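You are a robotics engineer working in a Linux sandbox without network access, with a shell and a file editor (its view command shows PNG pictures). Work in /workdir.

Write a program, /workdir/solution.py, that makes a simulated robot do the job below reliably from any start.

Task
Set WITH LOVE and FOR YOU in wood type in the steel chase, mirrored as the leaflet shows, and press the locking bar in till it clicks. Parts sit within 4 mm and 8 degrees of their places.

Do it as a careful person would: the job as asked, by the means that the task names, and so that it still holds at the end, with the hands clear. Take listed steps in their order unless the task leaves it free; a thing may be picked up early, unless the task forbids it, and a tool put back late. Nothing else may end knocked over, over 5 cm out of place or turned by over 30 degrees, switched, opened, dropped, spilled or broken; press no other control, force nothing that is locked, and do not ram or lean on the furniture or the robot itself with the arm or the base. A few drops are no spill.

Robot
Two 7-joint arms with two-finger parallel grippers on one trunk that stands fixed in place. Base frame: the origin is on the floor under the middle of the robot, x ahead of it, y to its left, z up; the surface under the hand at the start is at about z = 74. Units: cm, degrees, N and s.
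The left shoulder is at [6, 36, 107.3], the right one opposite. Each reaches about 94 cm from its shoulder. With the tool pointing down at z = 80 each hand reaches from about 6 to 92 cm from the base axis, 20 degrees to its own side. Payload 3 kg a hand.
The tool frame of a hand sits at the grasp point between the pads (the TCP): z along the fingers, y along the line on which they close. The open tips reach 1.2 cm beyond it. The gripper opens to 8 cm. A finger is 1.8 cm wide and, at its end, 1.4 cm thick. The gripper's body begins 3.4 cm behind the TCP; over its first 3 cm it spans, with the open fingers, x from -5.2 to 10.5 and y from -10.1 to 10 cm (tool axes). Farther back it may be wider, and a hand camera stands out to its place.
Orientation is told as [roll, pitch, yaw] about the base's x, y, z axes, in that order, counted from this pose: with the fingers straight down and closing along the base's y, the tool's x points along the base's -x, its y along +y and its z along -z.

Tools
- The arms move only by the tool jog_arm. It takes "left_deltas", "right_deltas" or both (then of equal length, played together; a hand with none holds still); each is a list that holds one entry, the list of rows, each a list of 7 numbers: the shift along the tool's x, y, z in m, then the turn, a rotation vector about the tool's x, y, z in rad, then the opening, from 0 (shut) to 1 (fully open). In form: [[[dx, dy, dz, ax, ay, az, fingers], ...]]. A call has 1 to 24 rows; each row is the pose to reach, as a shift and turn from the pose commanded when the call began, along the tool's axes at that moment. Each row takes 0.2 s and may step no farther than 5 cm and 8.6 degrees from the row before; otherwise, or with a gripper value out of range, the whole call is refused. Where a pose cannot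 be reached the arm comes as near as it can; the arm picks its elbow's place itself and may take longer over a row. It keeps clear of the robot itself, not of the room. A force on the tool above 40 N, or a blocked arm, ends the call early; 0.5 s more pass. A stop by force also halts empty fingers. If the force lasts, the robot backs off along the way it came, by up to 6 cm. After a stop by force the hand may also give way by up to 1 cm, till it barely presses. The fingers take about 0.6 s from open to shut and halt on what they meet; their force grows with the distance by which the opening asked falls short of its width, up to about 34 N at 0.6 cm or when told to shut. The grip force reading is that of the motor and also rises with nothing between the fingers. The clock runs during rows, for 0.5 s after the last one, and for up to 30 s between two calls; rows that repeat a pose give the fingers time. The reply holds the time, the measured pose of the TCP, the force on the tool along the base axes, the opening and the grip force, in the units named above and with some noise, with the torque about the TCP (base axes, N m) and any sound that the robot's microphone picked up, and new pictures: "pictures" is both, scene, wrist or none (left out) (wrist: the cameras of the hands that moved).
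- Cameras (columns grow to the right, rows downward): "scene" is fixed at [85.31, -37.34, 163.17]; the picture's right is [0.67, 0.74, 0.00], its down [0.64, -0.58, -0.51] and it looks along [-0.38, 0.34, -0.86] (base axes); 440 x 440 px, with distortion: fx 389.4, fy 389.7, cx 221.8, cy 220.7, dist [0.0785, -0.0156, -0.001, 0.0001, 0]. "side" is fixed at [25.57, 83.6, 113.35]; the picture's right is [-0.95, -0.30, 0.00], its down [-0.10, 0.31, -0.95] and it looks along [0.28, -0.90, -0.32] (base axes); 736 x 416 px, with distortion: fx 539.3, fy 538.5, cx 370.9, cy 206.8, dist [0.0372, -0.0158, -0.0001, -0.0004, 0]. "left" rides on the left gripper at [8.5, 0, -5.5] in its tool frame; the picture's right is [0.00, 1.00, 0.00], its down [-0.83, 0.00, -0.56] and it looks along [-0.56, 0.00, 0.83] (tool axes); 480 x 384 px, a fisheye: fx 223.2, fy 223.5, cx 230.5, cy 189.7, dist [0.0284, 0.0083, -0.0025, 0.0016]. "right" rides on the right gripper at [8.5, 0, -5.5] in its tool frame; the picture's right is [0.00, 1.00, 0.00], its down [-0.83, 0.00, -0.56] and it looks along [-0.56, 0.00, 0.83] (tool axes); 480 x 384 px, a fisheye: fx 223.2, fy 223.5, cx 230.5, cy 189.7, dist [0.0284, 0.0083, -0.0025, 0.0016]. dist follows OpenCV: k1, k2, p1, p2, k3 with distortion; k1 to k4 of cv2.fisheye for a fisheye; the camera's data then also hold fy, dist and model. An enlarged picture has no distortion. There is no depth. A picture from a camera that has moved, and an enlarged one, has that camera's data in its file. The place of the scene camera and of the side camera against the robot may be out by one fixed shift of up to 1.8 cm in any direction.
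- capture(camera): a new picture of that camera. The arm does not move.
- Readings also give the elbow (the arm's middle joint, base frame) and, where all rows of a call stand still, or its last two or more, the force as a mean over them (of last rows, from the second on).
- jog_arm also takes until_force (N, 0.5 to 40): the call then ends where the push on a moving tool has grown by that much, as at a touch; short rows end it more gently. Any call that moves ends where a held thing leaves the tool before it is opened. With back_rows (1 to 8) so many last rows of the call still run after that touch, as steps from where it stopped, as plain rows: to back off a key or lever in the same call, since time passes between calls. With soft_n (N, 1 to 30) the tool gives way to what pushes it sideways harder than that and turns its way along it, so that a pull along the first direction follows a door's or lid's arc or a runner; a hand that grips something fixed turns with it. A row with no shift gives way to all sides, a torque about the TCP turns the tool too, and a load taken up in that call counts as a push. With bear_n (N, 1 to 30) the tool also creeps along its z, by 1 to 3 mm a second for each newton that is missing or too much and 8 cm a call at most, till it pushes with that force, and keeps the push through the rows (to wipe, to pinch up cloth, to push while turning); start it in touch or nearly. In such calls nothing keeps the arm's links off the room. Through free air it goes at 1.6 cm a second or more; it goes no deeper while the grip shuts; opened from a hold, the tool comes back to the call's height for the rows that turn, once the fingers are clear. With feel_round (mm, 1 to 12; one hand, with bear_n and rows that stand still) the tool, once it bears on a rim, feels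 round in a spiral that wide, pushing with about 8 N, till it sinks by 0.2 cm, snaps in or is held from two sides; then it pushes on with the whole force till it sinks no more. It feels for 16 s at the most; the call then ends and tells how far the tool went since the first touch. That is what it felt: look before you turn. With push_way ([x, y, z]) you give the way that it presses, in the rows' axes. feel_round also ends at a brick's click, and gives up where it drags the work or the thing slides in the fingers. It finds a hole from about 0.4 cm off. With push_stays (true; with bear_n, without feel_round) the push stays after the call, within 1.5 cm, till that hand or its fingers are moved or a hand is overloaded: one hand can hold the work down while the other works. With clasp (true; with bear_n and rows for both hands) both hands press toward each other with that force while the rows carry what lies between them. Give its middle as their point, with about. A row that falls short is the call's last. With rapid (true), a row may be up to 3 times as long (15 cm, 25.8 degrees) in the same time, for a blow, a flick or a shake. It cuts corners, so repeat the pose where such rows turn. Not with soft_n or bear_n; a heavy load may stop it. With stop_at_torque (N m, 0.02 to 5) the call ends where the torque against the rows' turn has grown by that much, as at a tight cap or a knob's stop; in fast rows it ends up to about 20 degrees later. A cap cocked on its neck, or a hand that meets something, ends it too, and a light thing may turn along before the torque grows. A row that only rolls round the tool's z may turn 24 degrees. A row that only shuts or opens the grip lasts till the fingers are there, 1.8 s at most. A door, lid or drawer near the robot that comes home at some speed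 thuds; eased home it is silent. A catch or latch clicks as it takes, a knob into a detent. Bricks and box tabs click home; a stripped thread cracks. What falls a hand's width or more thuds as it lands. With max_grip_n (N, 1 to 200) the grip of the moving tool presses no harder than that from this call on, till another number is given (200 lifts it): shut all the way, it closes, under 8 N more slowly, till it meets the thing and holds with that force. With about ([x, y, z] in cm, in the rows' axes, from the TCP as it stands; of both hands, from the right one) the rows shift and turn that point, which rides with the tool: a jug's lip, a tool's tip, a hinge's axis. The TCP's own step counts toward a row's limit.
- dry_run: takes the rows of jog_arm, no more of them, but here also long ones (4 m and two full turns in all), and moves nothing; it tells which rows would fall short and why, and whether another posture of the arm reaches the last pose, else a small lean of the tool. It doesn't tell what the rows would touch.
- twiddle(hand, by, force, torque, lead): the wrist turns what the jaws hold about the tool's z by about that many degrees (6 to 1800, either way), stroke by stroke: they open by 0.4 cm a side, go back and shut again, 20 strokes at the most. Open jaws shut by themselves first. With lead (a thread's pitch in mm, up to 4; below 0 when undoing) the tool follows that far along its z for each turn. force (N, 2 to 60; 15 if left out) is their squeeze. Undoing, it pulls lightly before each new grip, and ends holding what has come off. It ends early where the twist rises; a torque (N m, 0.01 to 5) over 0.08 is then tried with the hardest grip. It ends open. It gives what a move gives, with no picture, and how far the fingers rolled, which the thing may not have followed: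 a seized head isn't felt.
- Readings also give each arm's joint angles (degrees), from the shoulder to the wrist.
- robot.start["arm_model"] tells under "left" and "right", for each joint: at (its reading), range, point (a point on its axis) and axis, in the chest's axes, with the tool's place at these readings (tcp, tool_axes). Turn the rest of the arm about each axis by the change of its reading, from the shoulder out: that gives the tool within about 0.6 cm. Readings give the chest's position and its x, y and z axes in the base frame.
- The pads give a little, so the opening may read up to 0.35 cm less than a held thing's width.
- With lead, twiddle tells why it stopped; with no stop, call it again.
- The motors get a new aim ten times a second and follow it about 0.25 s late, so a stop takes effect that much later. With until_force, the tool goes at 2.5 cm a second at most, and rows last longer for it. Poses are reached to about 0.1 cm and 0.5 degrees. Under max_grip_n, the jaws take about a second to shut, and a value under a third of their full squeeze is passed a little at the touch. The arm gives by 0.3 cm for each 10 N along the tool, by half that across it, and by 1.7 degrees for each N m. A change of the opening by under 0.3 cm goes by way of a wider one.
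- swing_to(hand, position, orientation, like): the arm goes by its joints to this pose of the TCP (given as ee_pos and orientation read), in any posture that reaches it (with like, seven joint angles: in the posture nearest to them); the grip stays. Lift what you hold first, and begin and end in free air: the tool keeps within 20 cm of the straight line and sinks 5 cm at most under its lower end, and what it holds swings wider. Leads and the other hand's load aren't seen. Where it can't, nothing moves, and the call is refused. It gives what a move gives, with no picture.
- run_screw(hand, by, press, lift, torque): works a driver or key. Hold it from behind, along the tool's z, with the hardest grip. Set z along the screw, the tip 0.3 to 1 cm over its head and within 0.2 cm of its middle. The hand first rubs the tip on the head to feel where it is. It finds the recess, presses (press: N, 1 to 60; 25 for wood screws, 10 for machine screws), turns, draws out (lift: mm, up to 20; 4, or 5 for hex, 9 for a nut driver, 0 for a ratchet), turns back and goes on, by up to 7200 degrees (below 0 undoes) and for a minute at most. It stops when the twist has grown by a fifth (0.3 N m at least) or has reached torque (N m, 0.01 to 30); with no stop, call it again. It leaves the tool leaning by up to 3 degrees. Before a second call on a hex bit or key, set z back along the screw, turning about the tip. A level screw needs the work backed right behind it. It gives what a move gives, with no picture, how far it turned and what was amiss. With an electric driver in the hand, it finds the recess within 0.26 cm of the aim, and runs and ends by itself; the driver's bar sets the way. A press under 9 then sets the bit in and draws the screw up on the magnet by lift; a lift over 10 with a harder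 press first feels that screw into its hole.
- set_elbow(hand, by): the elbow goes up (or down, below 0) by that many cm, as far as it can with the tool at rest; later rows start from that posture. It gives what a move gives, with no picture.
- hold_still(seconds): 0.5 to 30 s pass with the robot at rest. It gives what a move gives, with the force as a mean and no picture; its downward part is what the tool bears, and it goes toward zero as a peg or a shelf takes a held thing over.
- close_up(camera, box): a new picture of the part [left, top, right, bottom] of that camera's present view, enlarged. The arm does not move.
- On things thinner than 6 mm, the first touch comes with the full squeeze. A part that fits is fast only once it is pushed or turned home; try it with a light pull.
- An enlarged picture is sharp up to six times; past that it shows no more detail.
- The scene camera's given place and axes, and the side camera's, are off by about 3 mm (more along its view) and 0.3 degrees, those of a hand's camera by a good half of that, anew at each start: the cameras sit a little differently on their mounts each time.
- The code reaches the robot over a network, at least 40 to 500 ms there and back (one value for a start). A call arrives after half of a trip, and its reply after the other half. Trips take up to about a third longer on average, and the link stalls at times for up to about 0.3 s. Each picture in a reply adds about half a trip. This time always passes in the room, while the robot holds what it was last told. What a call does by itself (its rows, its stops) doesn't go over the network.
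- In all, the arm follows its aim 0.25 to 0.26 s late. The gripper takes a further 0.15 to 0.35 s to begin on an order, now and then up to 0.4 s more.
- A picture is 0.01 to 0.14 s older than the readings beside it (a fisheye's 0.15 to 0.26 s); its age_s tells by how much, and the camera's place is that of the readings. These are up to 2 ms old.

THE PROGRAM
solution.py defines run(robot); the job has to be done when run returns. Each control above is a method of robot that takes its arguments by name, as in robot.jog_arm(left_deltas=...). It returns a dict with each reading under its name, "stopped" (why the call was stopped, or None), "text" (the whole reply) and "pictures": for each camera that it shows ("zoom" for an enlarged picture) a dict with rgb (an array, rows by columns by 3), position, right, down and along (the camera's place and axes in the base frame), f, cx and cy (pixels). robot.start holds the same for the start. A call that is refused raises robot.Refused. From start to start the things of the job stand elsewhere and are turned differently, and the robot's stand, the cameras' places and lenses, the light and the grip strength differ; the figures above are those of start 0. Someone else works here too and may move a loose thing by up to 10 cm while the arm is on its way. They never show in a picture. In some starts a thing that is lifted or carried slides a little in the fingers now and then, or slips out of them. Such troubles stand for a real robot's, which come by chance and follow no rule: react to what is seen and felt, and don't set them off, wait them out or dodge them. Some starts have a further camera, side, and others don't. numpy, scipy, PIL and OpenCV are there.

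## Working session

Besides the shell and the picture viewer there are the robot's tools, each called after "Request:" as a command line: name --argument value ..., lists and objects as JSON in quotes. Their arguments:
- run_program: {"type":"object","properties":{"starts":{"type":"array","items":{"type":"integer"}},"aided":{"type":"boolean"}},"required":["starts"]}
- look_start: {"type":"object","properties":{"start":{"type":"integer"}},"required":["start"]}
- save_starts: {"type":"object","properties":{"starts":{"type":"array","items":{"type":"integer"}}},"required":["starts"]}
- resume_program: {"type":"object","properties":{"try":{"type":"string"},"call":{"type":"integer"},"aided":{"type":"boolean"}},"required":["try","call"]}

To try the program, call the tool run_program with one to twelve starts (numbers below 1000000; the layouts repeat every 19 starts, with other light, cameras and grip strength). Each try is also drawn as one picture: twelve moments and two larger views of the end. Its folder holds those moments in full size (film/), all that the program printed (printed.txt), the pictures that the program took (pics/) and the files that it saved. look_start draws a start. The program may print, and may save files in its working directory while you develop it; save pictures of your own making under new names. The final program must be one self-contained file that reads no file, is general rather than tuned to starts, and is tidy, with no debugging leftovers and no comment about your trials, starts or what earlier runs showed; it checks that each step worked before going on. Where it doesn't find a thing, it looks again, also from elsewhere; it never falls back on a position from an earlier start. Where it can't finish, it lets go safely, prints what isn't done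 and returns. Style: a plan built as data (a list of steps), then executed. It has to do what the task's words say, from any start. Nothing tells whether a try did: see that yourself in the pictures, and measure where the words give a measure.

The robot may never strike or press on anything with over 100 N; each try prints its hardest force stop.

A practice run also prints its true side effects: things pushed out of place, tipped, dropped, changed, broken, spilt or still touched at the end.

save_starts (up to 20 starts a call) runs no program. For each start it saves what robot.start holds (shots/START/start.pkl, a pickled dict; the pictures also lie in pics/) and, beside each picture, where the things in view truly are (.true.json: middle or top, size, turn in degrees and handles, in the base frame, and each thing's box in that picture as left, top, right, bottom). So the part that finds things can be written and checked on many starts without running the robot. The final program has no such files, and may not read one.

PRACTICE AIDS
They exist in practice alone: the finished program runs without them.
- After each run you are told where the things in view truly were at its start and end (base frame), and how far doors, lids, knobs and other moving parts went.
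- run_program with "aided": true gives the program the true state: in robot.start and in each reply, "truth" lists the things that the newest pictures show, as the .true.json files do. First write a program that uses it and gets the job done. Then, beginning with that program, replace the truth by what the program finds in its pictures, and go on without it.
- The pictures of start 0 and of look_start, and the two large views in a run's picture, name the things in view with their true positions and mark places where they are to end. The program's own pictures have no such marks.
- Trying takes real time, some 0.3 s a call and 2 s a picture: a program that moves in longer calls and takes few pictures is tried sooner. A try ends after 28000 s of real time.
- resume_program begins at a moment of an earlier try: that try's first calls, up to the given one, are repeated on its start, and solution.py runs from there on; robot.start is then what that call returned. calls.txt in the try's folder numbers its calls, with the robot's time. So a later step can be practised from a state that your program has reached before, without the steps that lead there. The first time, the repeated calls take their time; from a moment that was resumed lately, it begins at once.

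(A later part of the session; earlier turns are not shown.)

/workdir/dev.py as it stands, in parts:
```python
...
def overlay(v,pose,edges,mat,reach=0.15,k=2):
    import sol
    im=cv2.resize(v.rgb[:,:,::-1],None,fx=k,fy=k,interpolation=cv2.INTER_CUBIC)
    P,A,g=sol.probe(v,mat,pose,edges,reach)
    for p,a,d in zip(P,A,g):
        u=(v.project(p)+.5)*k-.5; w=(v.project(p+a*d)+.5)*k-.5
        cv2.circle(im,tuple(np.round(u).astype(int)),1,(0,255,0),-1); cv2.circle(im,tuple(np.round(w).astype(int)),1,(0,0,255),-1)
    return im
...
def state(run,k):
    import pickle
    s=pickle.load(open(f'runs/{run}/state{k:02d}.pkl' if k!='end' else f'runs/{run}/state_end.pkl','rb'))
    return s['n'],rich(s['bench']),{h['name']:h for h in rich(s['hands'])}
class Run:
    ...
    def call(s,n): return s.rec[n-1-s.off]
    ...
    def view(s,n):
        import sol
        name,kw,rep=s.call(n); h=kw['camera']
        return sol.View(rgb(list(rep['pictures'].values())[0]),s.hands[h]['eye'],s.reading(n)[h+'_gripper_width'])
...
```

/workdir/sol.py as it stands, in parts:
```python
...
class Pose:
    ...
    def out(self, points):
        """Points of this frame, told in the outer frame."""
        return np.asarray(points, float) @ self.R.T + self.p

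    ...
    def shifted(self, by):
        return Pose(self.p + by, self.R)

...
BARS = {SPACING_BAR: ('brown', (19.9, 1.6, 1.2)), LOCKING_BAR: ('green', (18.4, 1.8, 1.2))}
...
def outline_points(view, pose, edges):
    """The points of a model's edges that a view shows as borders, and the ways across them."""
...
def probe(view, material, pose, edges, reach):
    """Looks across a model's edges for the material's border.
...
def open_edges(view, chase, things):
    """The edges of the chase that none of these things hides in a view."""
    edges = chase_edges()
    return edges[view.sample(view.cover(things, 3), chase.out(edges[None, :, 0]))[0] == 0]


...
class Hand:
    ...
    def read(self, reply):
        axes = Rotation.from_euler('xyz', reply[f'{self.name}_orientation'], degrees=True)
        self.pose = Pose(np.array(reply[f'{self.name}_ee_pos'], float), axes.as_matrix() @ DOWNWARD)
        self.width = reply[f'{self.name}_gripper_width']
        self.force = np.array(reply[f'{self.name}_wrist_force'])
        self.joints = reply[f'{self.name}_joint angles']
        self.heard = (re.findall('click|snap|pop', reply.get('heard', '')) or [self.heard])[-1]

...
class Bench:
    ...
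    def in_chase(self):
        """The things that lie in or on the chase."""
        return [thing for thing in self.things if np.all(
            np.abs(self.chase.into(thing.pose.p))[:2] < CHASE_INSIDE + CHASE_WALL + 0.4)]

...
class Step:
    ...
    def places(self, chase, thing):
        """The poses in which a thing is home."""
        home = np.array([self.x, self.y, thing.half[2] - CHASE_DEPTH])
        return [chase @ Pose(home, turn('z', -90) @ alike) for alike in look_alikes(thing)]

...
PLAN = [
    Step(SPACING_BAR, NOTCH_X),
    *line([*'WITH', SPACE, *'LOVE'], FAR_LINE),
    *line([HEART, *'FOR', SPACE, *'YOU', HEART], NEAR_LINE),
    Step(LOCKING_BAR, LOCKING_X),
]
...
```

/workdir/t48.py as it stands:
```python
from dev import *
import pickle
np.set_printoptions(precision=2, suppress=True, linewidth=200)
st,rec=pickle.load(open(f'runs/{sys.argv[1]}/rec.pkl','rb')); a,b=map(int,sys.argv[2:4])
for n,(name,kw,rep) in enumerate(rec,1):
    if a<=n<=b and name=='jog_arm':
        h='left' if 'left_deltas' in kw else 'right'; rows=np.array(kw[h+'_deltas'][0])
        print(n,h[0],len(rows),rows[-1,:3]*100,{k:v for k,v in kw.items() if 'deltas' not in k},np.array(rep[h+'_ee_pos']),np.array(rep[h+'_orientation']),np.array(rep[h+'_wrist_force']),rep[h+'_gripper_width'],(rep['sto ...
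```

```bash
cd /workdir && export OMP_NUM_THREADS=1 && python3 t48.py 018_start106 183 194; grep -h '] *mat ' runs/01[78]*/log.txt | cut -d']' -f2- | sort -u | cut -c1-120 | head -20; cat > t52.py <<'E'
"""shows_chase ratios"""
from dev import *
from sol import *
import re
np.set_printoptions(precision=2, suppress=True, linewidth=220)
ims=[]
for run in sys.argv[1:]:
    log=open(f'runs/{run}/log.txt').read(); R=Run(run,0); out=[]
    for m in re.finditer(r'==== STEP (\d+)|\[ *(\d+) [^\n]*in hand',log):
        if m[1]: k=int(m[1]); continue
        c=int(m[2])+1
        if R.call(c)[0]!='capture': continue
        B=state(run,k)[1]; v=R.view(c); step=PLAN[k]
        t=(Bar if step.sort in BARS else Block)(step.sort,None); t.pose=step.places(B.chase,t)[0].shifted((step.aside,0,4.5))
        things=B.in_chase()+[t]; edges=open_edges(v,B.chase,things); gaps=probe(v,'dark',B.chase,edges,0.5)[2]; n=len(outline_points(v,B.chase,edges)[0])
        out.append(f'{np.sum(np.abs(gaps)<0.15)/max(n,1):.2f}'[1:]+(f'/{n}' if k>=18 else ''))
        if k==19: ims.append(overlay(v,B.chase,edges,'dark',0.5,1))
    print(run[4:],*out)
cv2.imwrite('w/a.png',np.hstack(ims[:4]))
E
python3 t52.py 018_start{102,104,100,105,101,103,106}
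```

```text
184 r 3 [ 0.08 -0.03  3.79] {} [ 48.51 -33.59  79.66] [ 0.2  0.1 82.9] [-0.1  1.  -0.1] 4.14 
185 r 2 [-0.    0.01 -0.02] {} [ 48.53 -33.71  79.73] [-0.1 -0.3 83.4] [-0.5  0.8  1.3] 4.14 
186 r 2 [-0.05  0.02  0.  ] {} [ 48.45 -33.65  79.74] [-0.1 -0.3 83.4] [0.6 0.  0. ] 4.14 
187 r 9 [-0.03 -0.01  2.21] {'until_force': 3.0} [ 48.42 -33.58  77.46] [-0.2  0.1 83. ] [-0.1  0.1  0.6] 4.14 
188 r 2 [0. 0. 0.] {} [ 48.43 -33.58  77.47] [-0.2  0.1 83. ] [-0.2  0.1  0.7] 4.14 
189 r 2 [-0.   -0.02 -0.02] {} [ 48.42 -33.58  77.47] [-0.2  0.1 83. ] [-0.6 -0.3 -0.1] 4.14 
190 r 2 [-0.   -0.03 -0.02] {} [ 48.54 -33.57  77.58] [-0.2  0.1 83. ] [ 0.4  0.2 -0.8] 4.14 
191 r 1 [0. 0. 0.] {} [ 48.54 -33.55  77.59] [ 0.1  0.  83. ] [-0.6  0.2 -0.1] 0.0 
192 r 2 [0. 0. 0.] {} [ 48.54 -33.55  77.58] [ 0.1  0.  83. ] [0.6 0.3 0.1] 0.0 
193 r 1 [0. 0. 0.] {} [ 48.54 -33.55  77.58] [ 0.1  0.  83. ] [ 0.2 -0.4 -0.1] 4.09 
194 r 8 [ 0.  0. -4.] {} [ 48.55 -33.51  81.45] [ 0.1  0.  83. ] [-0.3 -0.1 -0.5] 4.09 
 mat [-3.9   0.01 -1.65] [13.99 30.94  0.45] table [13.25 -0.12  0.  ] [36.75 51.88 50.  ]
 mat [-3.9   0.02 -1.65] [14.01 30.98  0.45] table [13.13 -0.    0.  ] [36.88 52.   50.  ]
 mat [-3.91 -0.02 -1.65] [14.01 30.98  0.45] table [13.25  0.   -0.  ] [36.75 52.   50.  ]
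 mat [-3.92 -0.01 -1.65] [14.03 30.94  0.45] table [13.25 -0.   -0.  ] [36.75 52.   50.  ]
 mat [-3.94  0.01 -1.65] [14.01 30.94  0.45] table [13.25 -0.12  0.  ] [36.75 51.88 50.  ]
 mat [-3.94  0.02 -1.65] [14.   30.92  0.45] table [13.25  0.   -0.  ] [36.75 52.   50.  ]
 mat [-3.95  0.02 -1.65] [13.91 30.88  0.45] table [13.25  0.   -0.  ] [36.75 52.   50.  ]
 mat [-3.95  0.02 -1.65] [14.02 30.98  0.45] table [13.12 -0.13  0.  ] [36.88 51.88 50.  ]
 mat [-3.96  0.02 -1.65] [14.   30.93  0.45] table [13.25 -0.13  0.  ] [36.75 51.88 50.  ]
 mat [-3.97  0.01 -1.65] [14.02 30.93  0.45] table [13.25 -0.12 -0.  ] [36.75 51.88 50.  ]
 mat [-3.97 -0.02 -1.65] [13.97 30.96  0.45] table [13.25 -0.    0.  ] [36.75 52.   50.  ]
 mat [-3.98  0.02 -1.65] [14.07 30.94  0.45] table [13.25 -0.13  0.  ] [36.75 51.88 50.  ]
 mat [-3.98  0.04 -1.65] [14.03 30.97  0.45] table [13.13  0.   -0.  ] [36.88 52.   50.  ]
 mat [-3.98  0.05 -1.65] [14.01 30.98  0.45] table [13.12  0.   -0.  ] [36.88 52.   50.  ]
 mat [-3.99  0.   -1.65] [13.96 30.98  0.45] table [13.12  0.   -0.  ] [36.88 52.   50.  ]
 mat [-3.99  0.04 -1.65] [14.07 30.96  0.45] table [13.25 -0.    0.  ] [36.75 52.   50.  ]
 mat [-4.   -0.01 -1.65] [14.02 30.93  0.45] table [13.12 -0.12  0.  ] [36.88 51.88 50.  ]
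 mat [-4.01 -0.   -1.65] [14.   30.99  0.45] table [13.12  0.    0.  ] [36.88 52.   50.  ]
 mat [-4.03 -0.01 -1.65] [13.99 30.96  0.45] table [13.25 -0.    0.  ] [36.75 52.   50.  ]
start102 .55 .57 .83 .61 .57 .64 .73 .67 .77 .59 .92 .65 .82 .83 .98 .92 .84/32 .34/93
start104 .58 .94 .57 .78 .58 .59 .50 .73 .60 .65 .82 .96 .95 .95 .77 .94 .98 .97 .00/34 .35/106
start100 .44 .59 .88 .85 .59 .63 .67 .72 .62 .70 .90 .98 .77 .95 .84 .87 .00 .97 .00/39 .33/101
start105 .64 .61 .73 .69 .58 .51 .72 .72 .84 .98 .98 .93 .92 .80 .56 .97 .90/31 .26/86
start101 .64 .59 .53 .87 .64 .58 .56 .69 .88 .96 .64 .67 .85 .89 .92
start103 .56 .55 .90 .56 .49 .57 .76 .83 .98 .98 .96 .95 .86 .55 .88/32
start106 .65 .62 .78 .48 .55 .75 .56 .58 .97 .98 .84 .92 .82 .88 .94 .88 .78/32 .47/123
```

View /workdir/w/a.png

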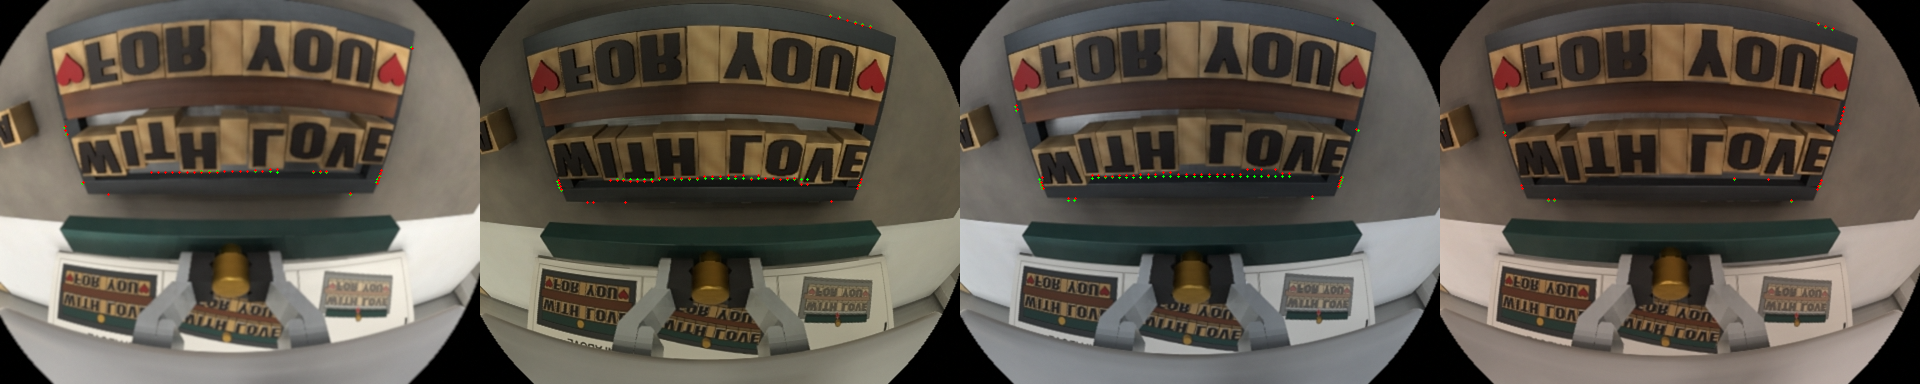

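```bash
cd /workdir && ls && wc -l src/*.py
```

```text
build.py
dbg.py
dev.py
e.py
ed.py
lg
lq
mock.py
mont.py
pics
plansim.py
runs
shots
sol.py
solution.py
src
start0
survey.py
t1.py
t10.py
t11.py
t12.py
t13.py
t2.py
t20.py
t21.py
t22.py
t23.py
t24.py
t25.py
t26.py
t27.py
t28.py
t2b.py
t3.py
t30.py
t31.py
t32.py
t33.py
t34.py
t35.py
t36.py
t37.py
t38.py
t39.py
t4.py
t40.py
t41.py
t42.py
t43.py
t44.py
t45.py
t46.py
t47.py
t48.py
t49.py
t5.py
t50.py
t51.py
t52.py
t6.py
t7.py
t8.py
t9.py
w
    90 src/a_base.py
    38 src/b_const.py
   191 src/c_view.py
   117 src/cc_fit.py
    99 src/d_chase.py
    27 src/e1.py
    17 src/e2.py
    26 src/e3.py
    16 src/e4.py
    47 src/e5.py
    55 src/explib.py
   144 src/f_bench.py
   232 src/g_type.py
   188 src/h_hand.py
   185 src/i_bench.py
   159 src/j_ways.py
   272 src/k_work.py
   402 src/l_set.py
  2305 total
```

```bash
cd /workdir && cat src/l_set.py
```

```text
# ---------------------------------------------------------------- the job

@dataclass
class Step:
    """A part and its place in the chase's frame."""
    sort: str
    x: float
    y: float = 0.0
    ends_line: bool = False

    @property
    def aside(self):
        """How far beside its place the part is brought in, so as not to pass over the type."""
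        return {SPACING_BAR: 0.0, LOCKING_BAR: 2.0}.get(self.sort, 2.8 * np.sign(self.x))

    def places(self, chase, thing):
        """The poses in which a thing is home."""
        home = np.array([self.x, self.y, thing.half[2] - CHASE_DEPTH])
        return [chase @ Pose(home, turn('z', -90) @ alike) for alike in look_alikes(thing)]

    def is_met_by(self, chase, thing):
        """The far line may stand out a little: the locking bar pushes it home."""
        play, askew = (FAR_PLAY, 13) if self.x == FAR_LINE else ((0, 0), 7)
        for place in self.places(chase, thing) if thing.sort == self.sort else ():
            off = (thing.pose.p - place.p) @ chase.R
            off[0] -= np.clip(off[0], *play)
            if np.linalg.norm(off) < 0.38 and angle_between(thing.pose.R, place.R) < askew:
                return True
        return False

    def holds(self):
        """Where the tool may be when the part is home: offset, height over the bed, and yaw."""
        if self.sort == SPACING_BAR:
            return [(np.array([0, -along * np.sign(yaw), 0]), 1.5, yaw)
                    for along in (1, 2.5, -1, 4, -3) for yaw in (90, -90)]
        if self.sort == LOCKING_BAR:
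            return [(np.array([0.25, 0, 0]), 2.75, yaw) for yaw in (0, 180)]
        off_neighbour = max(0, FINGER_WIDTH / 2 + 0.25 - body_half(self.sort)[0])
        return [(np.array([0, off_neighbour, 0]), 2.6, yaw) for yaw in (90, -90)]


def line(sorts, x):
    """The steps for a line. Seen from the robot it runs from right to left, as type does."""
    widths = np.array([2 * body_half(sort)[0] for sort in sorts])
    gap = (2 * CHASE_INSIDE[1] - widths.sum()) / (len(sorts) + 1)
    middles = np.cumsum(widths + gap) - widths / 2 - CHASE_INSIDE[1]
    return [Step(sort, x, y, y == middles[-1]) for sort, y in zip(sorts, middles)]


PLAN = [
    Step(SPACING_BAR, NOTCH_X),
    *line([*'WITH', SPACE, *'LOVE'], FAR_LINE),
    *line([HEART, *'FOR', SPACE, *'YOU', HEART], NEAR_LINE),
    Step(LOCKING_BAR, LOCKING_X),
]
WANTED = {step.sort for step in PLAN} - BARS.keys()


class Typesetter(Looker):
    def __init__(self, robot):
        super().__init__(robot)
        self.troubles = Trouble, robot.Refused
        self.setbacks = []  # the step at which each came
        self.is_locked = False

    def is_home(self, thing, steps):
        if thing.sort == LOCKING_BAR:
            return self.is_locked and PLAN[-1] in steps
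        return any(step.is_met_by(self.bench.chase, thing) for step in steps)

    def open_steps(self):
        things = self.bench.things if self.bench else []
        return [step for step in PLAN if not any(self.is_home(thing, [step]) for thing in things)]

    def loose(self):
        return [thing for thing in self.bench.things if not self.is_home(thing, PLAN)]

    def choose(self, sort):
        """The loose thing that is most likely of this sort and the least trouble."""
        def doubt(thing):
            rivals = [rival.sort for rival in thing.rivals]
            if thing.sort == sort:
                return bool(rivals) + 0.5 * (thing.pose.R[2, 2] < 0.99) - 2 * (thing in self.bench.in_chase())
            return 2 if sort in rivals else np.inf

        def study_the_like():
            for thing in self.loose():
                if sort in SORTS and thing.sort in SORTS and not thing.is_studied:
                    if abs(thing.half[0] - body_half(sort)[0]) < 0.16 and thing in self.bench.things:
                        self.study(thing)

        for search in (lambda: None, self.survey, study_the_like):
            search()
            best = min(self.loose(), key=doubt, default=None)
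            if best and doubt(best) < np.inf:
                return best
        lying = [thing for thing in self.loose() if not thing.upright and sort in SORTS]
        if not lying:
            raise Trouble(f'no {sort} was found')
        return min(lying, key=lambda thing: abs(thing.half[0] - body_half(sort)[0]))

    def first_in_reach(self, carries):
        return next((carry for carry in itertools.islice(carries, 12)
                     if self.reaches(carry.hand, carry.stops())), None)

    def pick(self, carry):
        hand, thing = carry.hand, carry.thing
        hand.opening = carry.opening
        self.travel(hand, away(carry.take, HOVER))
        if not self.confirm(hand, thing):
            self.study(thing)
            return False
        if not fit_fingers(self.bench, carry, slack=0.07):
            return False
        hand.opening, take = carry.opening, carry.take
        if not hand.can_follow(carry.stops()):
            hand.awkward.append(take)
            return False
        hand.settle(away(take, 2.2))
        if hand.feel(take):
            hand.awkward.append(take)
            raise Trouble(f'the fingers met something on the way to the {thing.sort}')
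        hand.settle(take)
        hand.set_opening(0)
        hand.jog_still(2)
        width = KNOB_WIDTH if thing.sort == LOCKING_BAR else 2 * np.abs(carry.load.R[1]) @ thing.half
        if not width - 0.45 < hand.width < carry.opening - 0.2:
            hand.set_opening(carry.opening)
            raise Trouble(f'the fingers did not get hold of the {thing.sort}')
        self.bench.things.remove(thing)
        missed = hand.pose.into(take.p) * (1, 0, 1)
        hand.load, hand.origin = replace(thing, pose=carry.load.shifted(missed)), thing.pose
        hand.move(away(take, 1.5), away(take, HOVER), step=1.5)
        return True

    def let_go(self, hand, opening):
        """Opens the fingers and lifts them clear. Gives the thing as it was left."""
        thing, hand.load = hand.held(), None
        self.bench.things.append(thing)
        hand.set_opening(hand.width - 0.4)
        hand.set_opening(opening)
        hand.move(away(hand.aim, 2), step=0.6)
        hand.move(away(hand.aim, HOVER - 2))
        return thing

    def put_down(self, hand, target):
        """Puts the load down on the mat and looks how it has come to lie."""
        self.travel(hand, (target @ hand.load.pose.inverse()).raised(HOVER - 1))
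        hand.move((target @ hand.load.pose.inverse()).raised(2.5))
        hand.feel(hand.aim.raised(-3.2), force=2.5)
        thing = self.let_go(hand, hand.width + 1.2)
        if thing.sort not in BARS:
            for block in self.study(thing):
                block.is_staged = True

    def way_to_stage(self, block):
        """A carry that brings a block into the open, and face up if that can be done as well."""
        hands = self.hands_for(block.pose.p)
        sure_of_face = all(rival.pose.R[:, 2] @ block.pose.R[:, 2] > 0.8 for rival in block.rivals)
        for flip in (True, False):
            if not flip or not block.upright and (sure_of_face or block.is_staged):
                carry = self.first_in_reach(staging_carries(self.bench, hands, block, flip))
                if carry:
                    return carry
        return None

    def draw_out(self, bar):
        """Bears on the spacing bar with shut fingers and draws it to where it can be taken."""
        hand = self.hands_for(bar.pose.p)[0]
        way = next(ways_to_draw(self.bench, self.hands, bar, PLAN[0]), None)
        overs = [Pose(bar.pose.p + UP * HOVER, tool_axes(heading(bar.pose.R[:, 0]) + side))
                 for side in (90, -90)]
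        hand.opening = 0
        if way is None or not self.stand_at(hand, sorted(overs, key=lambda p: abs(hand.twist(p)))):
            return False
        self.confirm(hand, bar)
        top = Pose(bar.pose.p + UP * (bar.half[2] + TIP), hand.aim.R)
        hand.settle(top.raised(1.5))
        if not hand.feel(top.raised(-0.5)):
            raise Trouble(f'the {bar.sort} was not felt')
        start = hand.aim
        hand.jog([start] * 4 + hand.path(start, [start.shifted(way)], step=0.25), bear_n=6)
        hand.move(hand.aim.raised(HOVER - 2), step=0.6)
        bar.pose = bar.pose.shifted(way)
        self.confirm(hand, bar)
        return True

    def stage(self, thing):
        """Brings a thing into the open or, if that can't be done, one of its neighbours."""
        def distance(other):
            return box_distance(other.pose.p, thing.pose, thing.half)

        if thing.sort == SPACING_BAR and self.draw_out(thing):
            return
        for block in sorted(self.loose(), key=distance):
            in_the_way = block.sort in WANTED and distance(block) < 6 and not block.is_staged
            if in_the_way or block is thing and block.sort not in BARS:
                carry = self.way_to_stage(block)
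                if carry:
                    if self.pick(carry):
                        self.put_down(carry.hand, carry.target)
                    return
        raise Trouble(f'there is no way to take hold of the {thing.sort}')

    def fetch(self, step):
        """Gets the part of a step into a hand, held so that it can go in."""
        for _ in range(8):
            thing = self.choose(step.sort)
            strays = [other for other in self.loose()
                      if other is not thing and other in self.bench.in_chase() and other.sort in SORTS]
            carry = not strays and thing.sort == step.sort and self.first_in_reach(
                setting_carries(self.bench, self.hands_for(thing.pose.p), thing, step))
            if not carry:
                self.stage([*strays, thing][0])
            elif self.pick(carry):
                return carry
        raise Trouble(f'the {step.sort} could not be taken up the right way')

    def over(self, carry, x, y, z, yaw=0.0):
        """The tool's pose that has the load at an offset from its place, in the chase's axes."""
        place = Pose(carry.target.p + self.bench.chase.R @ (x, y, z), turn('z', yaw) @ carry.target.R)
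        return place @ carry.hand.load.pose.inverse()

    def height(self, carry):
        """How high the load is over its place."""
        return carry.hand.held().pose.p[2] - carry.target.p[2]

    def bring_over(self, step, carry):
        """Brings the load near its place, and from there checks it and the chase."""
        hand = carry.hand
        self.travel(hand, self.over(carry, step.aside, 0, HOVER - 1.5))
        self.look_in_hand(hand)
        if step not in self.setbacks:
            if not shows_chase(hand.capture(), self.bench.chase, [*self.bench.things, hand.held()]):
                raise Trouble('the chase is not where it was')

    def wiggle(self, carry, y, offsets, depth):
        """Bears lightly on the load and works it about till it is down to a depth."""
        hand = carry.hand
        for first in range(0, len(offsets), 4):
            level = self.height(carry)
            if depth < level < 2 * CHASE_DEPTH:
                hand.jog([self.over(carry, dx, y + dy, level, yaw)
                          for dx, dy, yaw in offsets[first:first + 4] for _ in range(2)], bear_n=4)
        if 0.15 < self.height(carry) < 2 * CHASE_DEPTH:
            hand.jog([self.over(carry, 0, y, self.height(carry))] * 6, bear_n=7)
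        if self.height(carry) > BELOW_RIM:
            raise Trouble(f'the {hand.load.sort} does not go down into the chase')

    def leave_in_place(self, step, hand, opening):
        """Lets go of the load and checks that it sits in its place."""
        thing = self.let_go(hand, opening)
        self.confirm(hand, thing)
        if not step.is_met_by(self.bench.chase, thing):
            raise Trouble(f'the {thing.sort} does not sit in its place')

    def lay_spacing_bar(self, step, carry):
        hand = carry.hand
        self.bring_over(step, carry)
        hand.settle(self.over(carry, 0, 0, 1.7), 0.04)
        hand.feel(self.over(carry, 0, 0, -0.3), step=0.1)
        self.wiggle(carry, 0, spiral(0.25, 0.25, 0.8, 96), depth=0.25)
        self.leave_in_place(step, hand, 3.0)

    def set_block(self, step, carry):
        """Comes down a little aside of the neighbour, and then closes up to it."""
        hand, ledge = carry.hand, CHASE_DEPTH + 0.2
        self.bring_over(step, carry)
        ahead = carry.target.p + self.bench.chase.R @ (0, hand.load.half[0] + 0.6, 1)
        gap = 0.5 * (self.bench.room(ahead[None]) > 0.3)
        aside, entry = -0.15 * (step.x < 0), -0.12 if step.ends_line else gap
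        hand.settle(self.over(carry, aside, gap, 3.1))
        if not hand.feel(self.over(carry, aside, gap, ledge)):
            hand.feel(self.over(carry, 0, entry, ledge), force=8, step=0.15)
            hand.feel(self.over(carry, 0, entry, -0.3), step=0.15)
        self.wiggle(carry, entry, spiral(0.25, 0.25, 0, 40), depth=BELOW_RIM)
        hand.feel(self.over(carry, 0, 0, self.height(carry) + 0.04), force=8, step=0.1)
        self.leave_in_place(step, hand, BLOCK_DEPTH + 0.4)

    def lock(self, step, carry):
        """Comes down behind the far line, pushes that home with the bar, and presses the bar in."""
        hand, ledge = carry.hand, CHASE_DEPTH + 0.25
        self.bring_over(step, carry)
        hand.settle(self.over(carry, step.aside, 0, 2.9))
        if hand.feel(self.over(carry, step.aside, 0, ledge)):
            raise Trouble(f'the {step.sort} met something on its way down')
        hand.feel(self.over(carry, -0.08, 0, ledge), force=4, step=0.12)
        for block in self.bench.in_chase():
            stands_out = self.bench.chase.into(block.pose.p)[0] - FAR_LINE - FAR_PLAY[0]
            block.pose = block.pose.shifted(-self.bench.chase.R[:, 0] * max(stands_out, 0))
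        hand.settle(self.over(carry, 0, 0, ledge), 0.04)
        hand.heard = None
        hand.feel(self.over(carry, 0, 0, -0.3), step=0.1)
        self.wiggle(carry, 0, spiral(0.15, 0.25, 0.6, 48), depth=0.6)
        for force in (15, 22, 30, 30):
            if hand.heard in (None, 'pop'):
                hand.jog([hand.aim] * 8, bear_n=force)
        if hand.heard in (None, 'pop'):
            raise Trouble(f'the {step.sort} did not click')
        self.is_locked = True
        hand.jog([hand.aim] * 4, bear_n=3)
        self.let_go(hand, 3.5)

    def carry_out(self, step):
        if step.sort == LOCKING_BAR:
            self.inspect_form()
            if self.open_steps() != [step]:
                raise Trouble('a block has come out of its place')
        actions = {SPACING_BAR: self.lay_spacing_bar, LOCKING_BAR: self.lock}
        actions.get(step.sort, self.set_block)(step, self.fetch(step))
        for hand in self.hands:
            hand.awkward.clear()

    def put_aside(self, hand):
        """Puts the load on a free spot of the mat, or else back where it lay."""
        thing = hand.held()
        carry = Carry(hand, thing, hand.load.pose.inverse(), hand.load.pose, None, hand.width)
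        flat = least_turn(nearest_axis(thing.pose.R, UP), UP) @ thing.pose.R
        for axes, spot in itertools.product((flat, hand.origin.R), free_spots(self.bench, thing)):
            if fit_landing(self.bench, carry, axes, [spot]) and hand.can_follow(carry.stops()[-2:]):
                return self.put_down(hand, carry.target)
        return self.put_down(hand, hand.origin)

    def clear_hands(self):
        """Lifts the hands off whatever they were at, and puts down what they hold."""
        for hand in self.hands:
            if self.room(hand, hand.aim) < 1.5:
                hand.move(away(hand.aim, 4), step=0.6)
            if hand.load:
                self.put_aside(hand)

    def look_into_place(self, step):
        """Finds out whether the block of a step has fallen into its place."""
        bench, block = self.bench, Block(step.sort, None)
        hand, block.pose = self.hands_for(bench.chase.p)[0], step.places(bench.chase, block)[0]
        is_vacant = bench.room(block.pose.p[None]) > 0.3
        if is_vacant and self.stand_by_chase(hand, (3, step.y * hand.side, 9), 0):
            is_seen = bench.measure(block, self.close_views(hand, block))
            if is_seen and step.is_met_by(bench.chase, block):
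                bench.things.append(block)

    def take_stock(self):
        """Finds out, with empty hands, where everything is."""
        if not self.bench:
            self.find_fixtures()
        self.clear_hands()
        self.measure_chase()
        self.inspect_form()
        for step in self.open_steps():
            if step in self.setbacks and step.sort in SORTS:
                self.look_into_place(step)
        self.survey()

    def work(self):
        """Carries out the first open step till none is left, taking stock after each setback."""
        stock_is_due = True
        while not self.is_locked:
            try:
                if stock_is_due:
                    self.take_stock()
                    stock_is_due = False
                self.carry_out(self.open_steps()[0])
            except self.troubles as trouble:
                print(f'Trouble: {trouble}.')
                stock_is_due = True
                self.setbacks += self.open_steps()[:1]
                if any(self.setbacks.count(step) > MOST_SETBACKS for step in self.setbacks):
                    return
        self.inspect_form()

    def leave_off(self):
        """Ends with the hands empty and clear."""
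        for hand in self.hands:
            with contextlib.suppress(*self.troubles):
                self.clear_hands()
            if hand.load:
                with contextlib.suppress(*self.troubles):
                    hand.feel(hand.aim.raised(TABLE_HEIGHT - hand.aim.p[2]))
                    self.let_go(hand, hand.width + 1.2)
            with contextlib.suppress(*self.troubles):
                self.park(hand)


def spiral(x, y, yaw, count):
    """Offsets that swing wider and wider in x, y and yaw, each at its own pace."""
    paces, swings = np.array([1.3, 0.47, 0.8]), np.array([x, y, yaw])
    return [(0.25 + 0.75 * k / count) * swings * np.sin(paces * k) for k in range(1, count + 1)]


def run(robot):
    setter = Typesetter(robot)
    for part in (setter.work, setter.leave_off):
        try:
            part()
        except setter.troubles as trouble:
            print(f'Stopped: {trouble}.')
        if not setter.bench:
            break
    left = [step.sort for step in setter.open_steps()]
    print(f'Not in place: {", ".join(left)}.' if left else 'Both lines are set and locked.')
```

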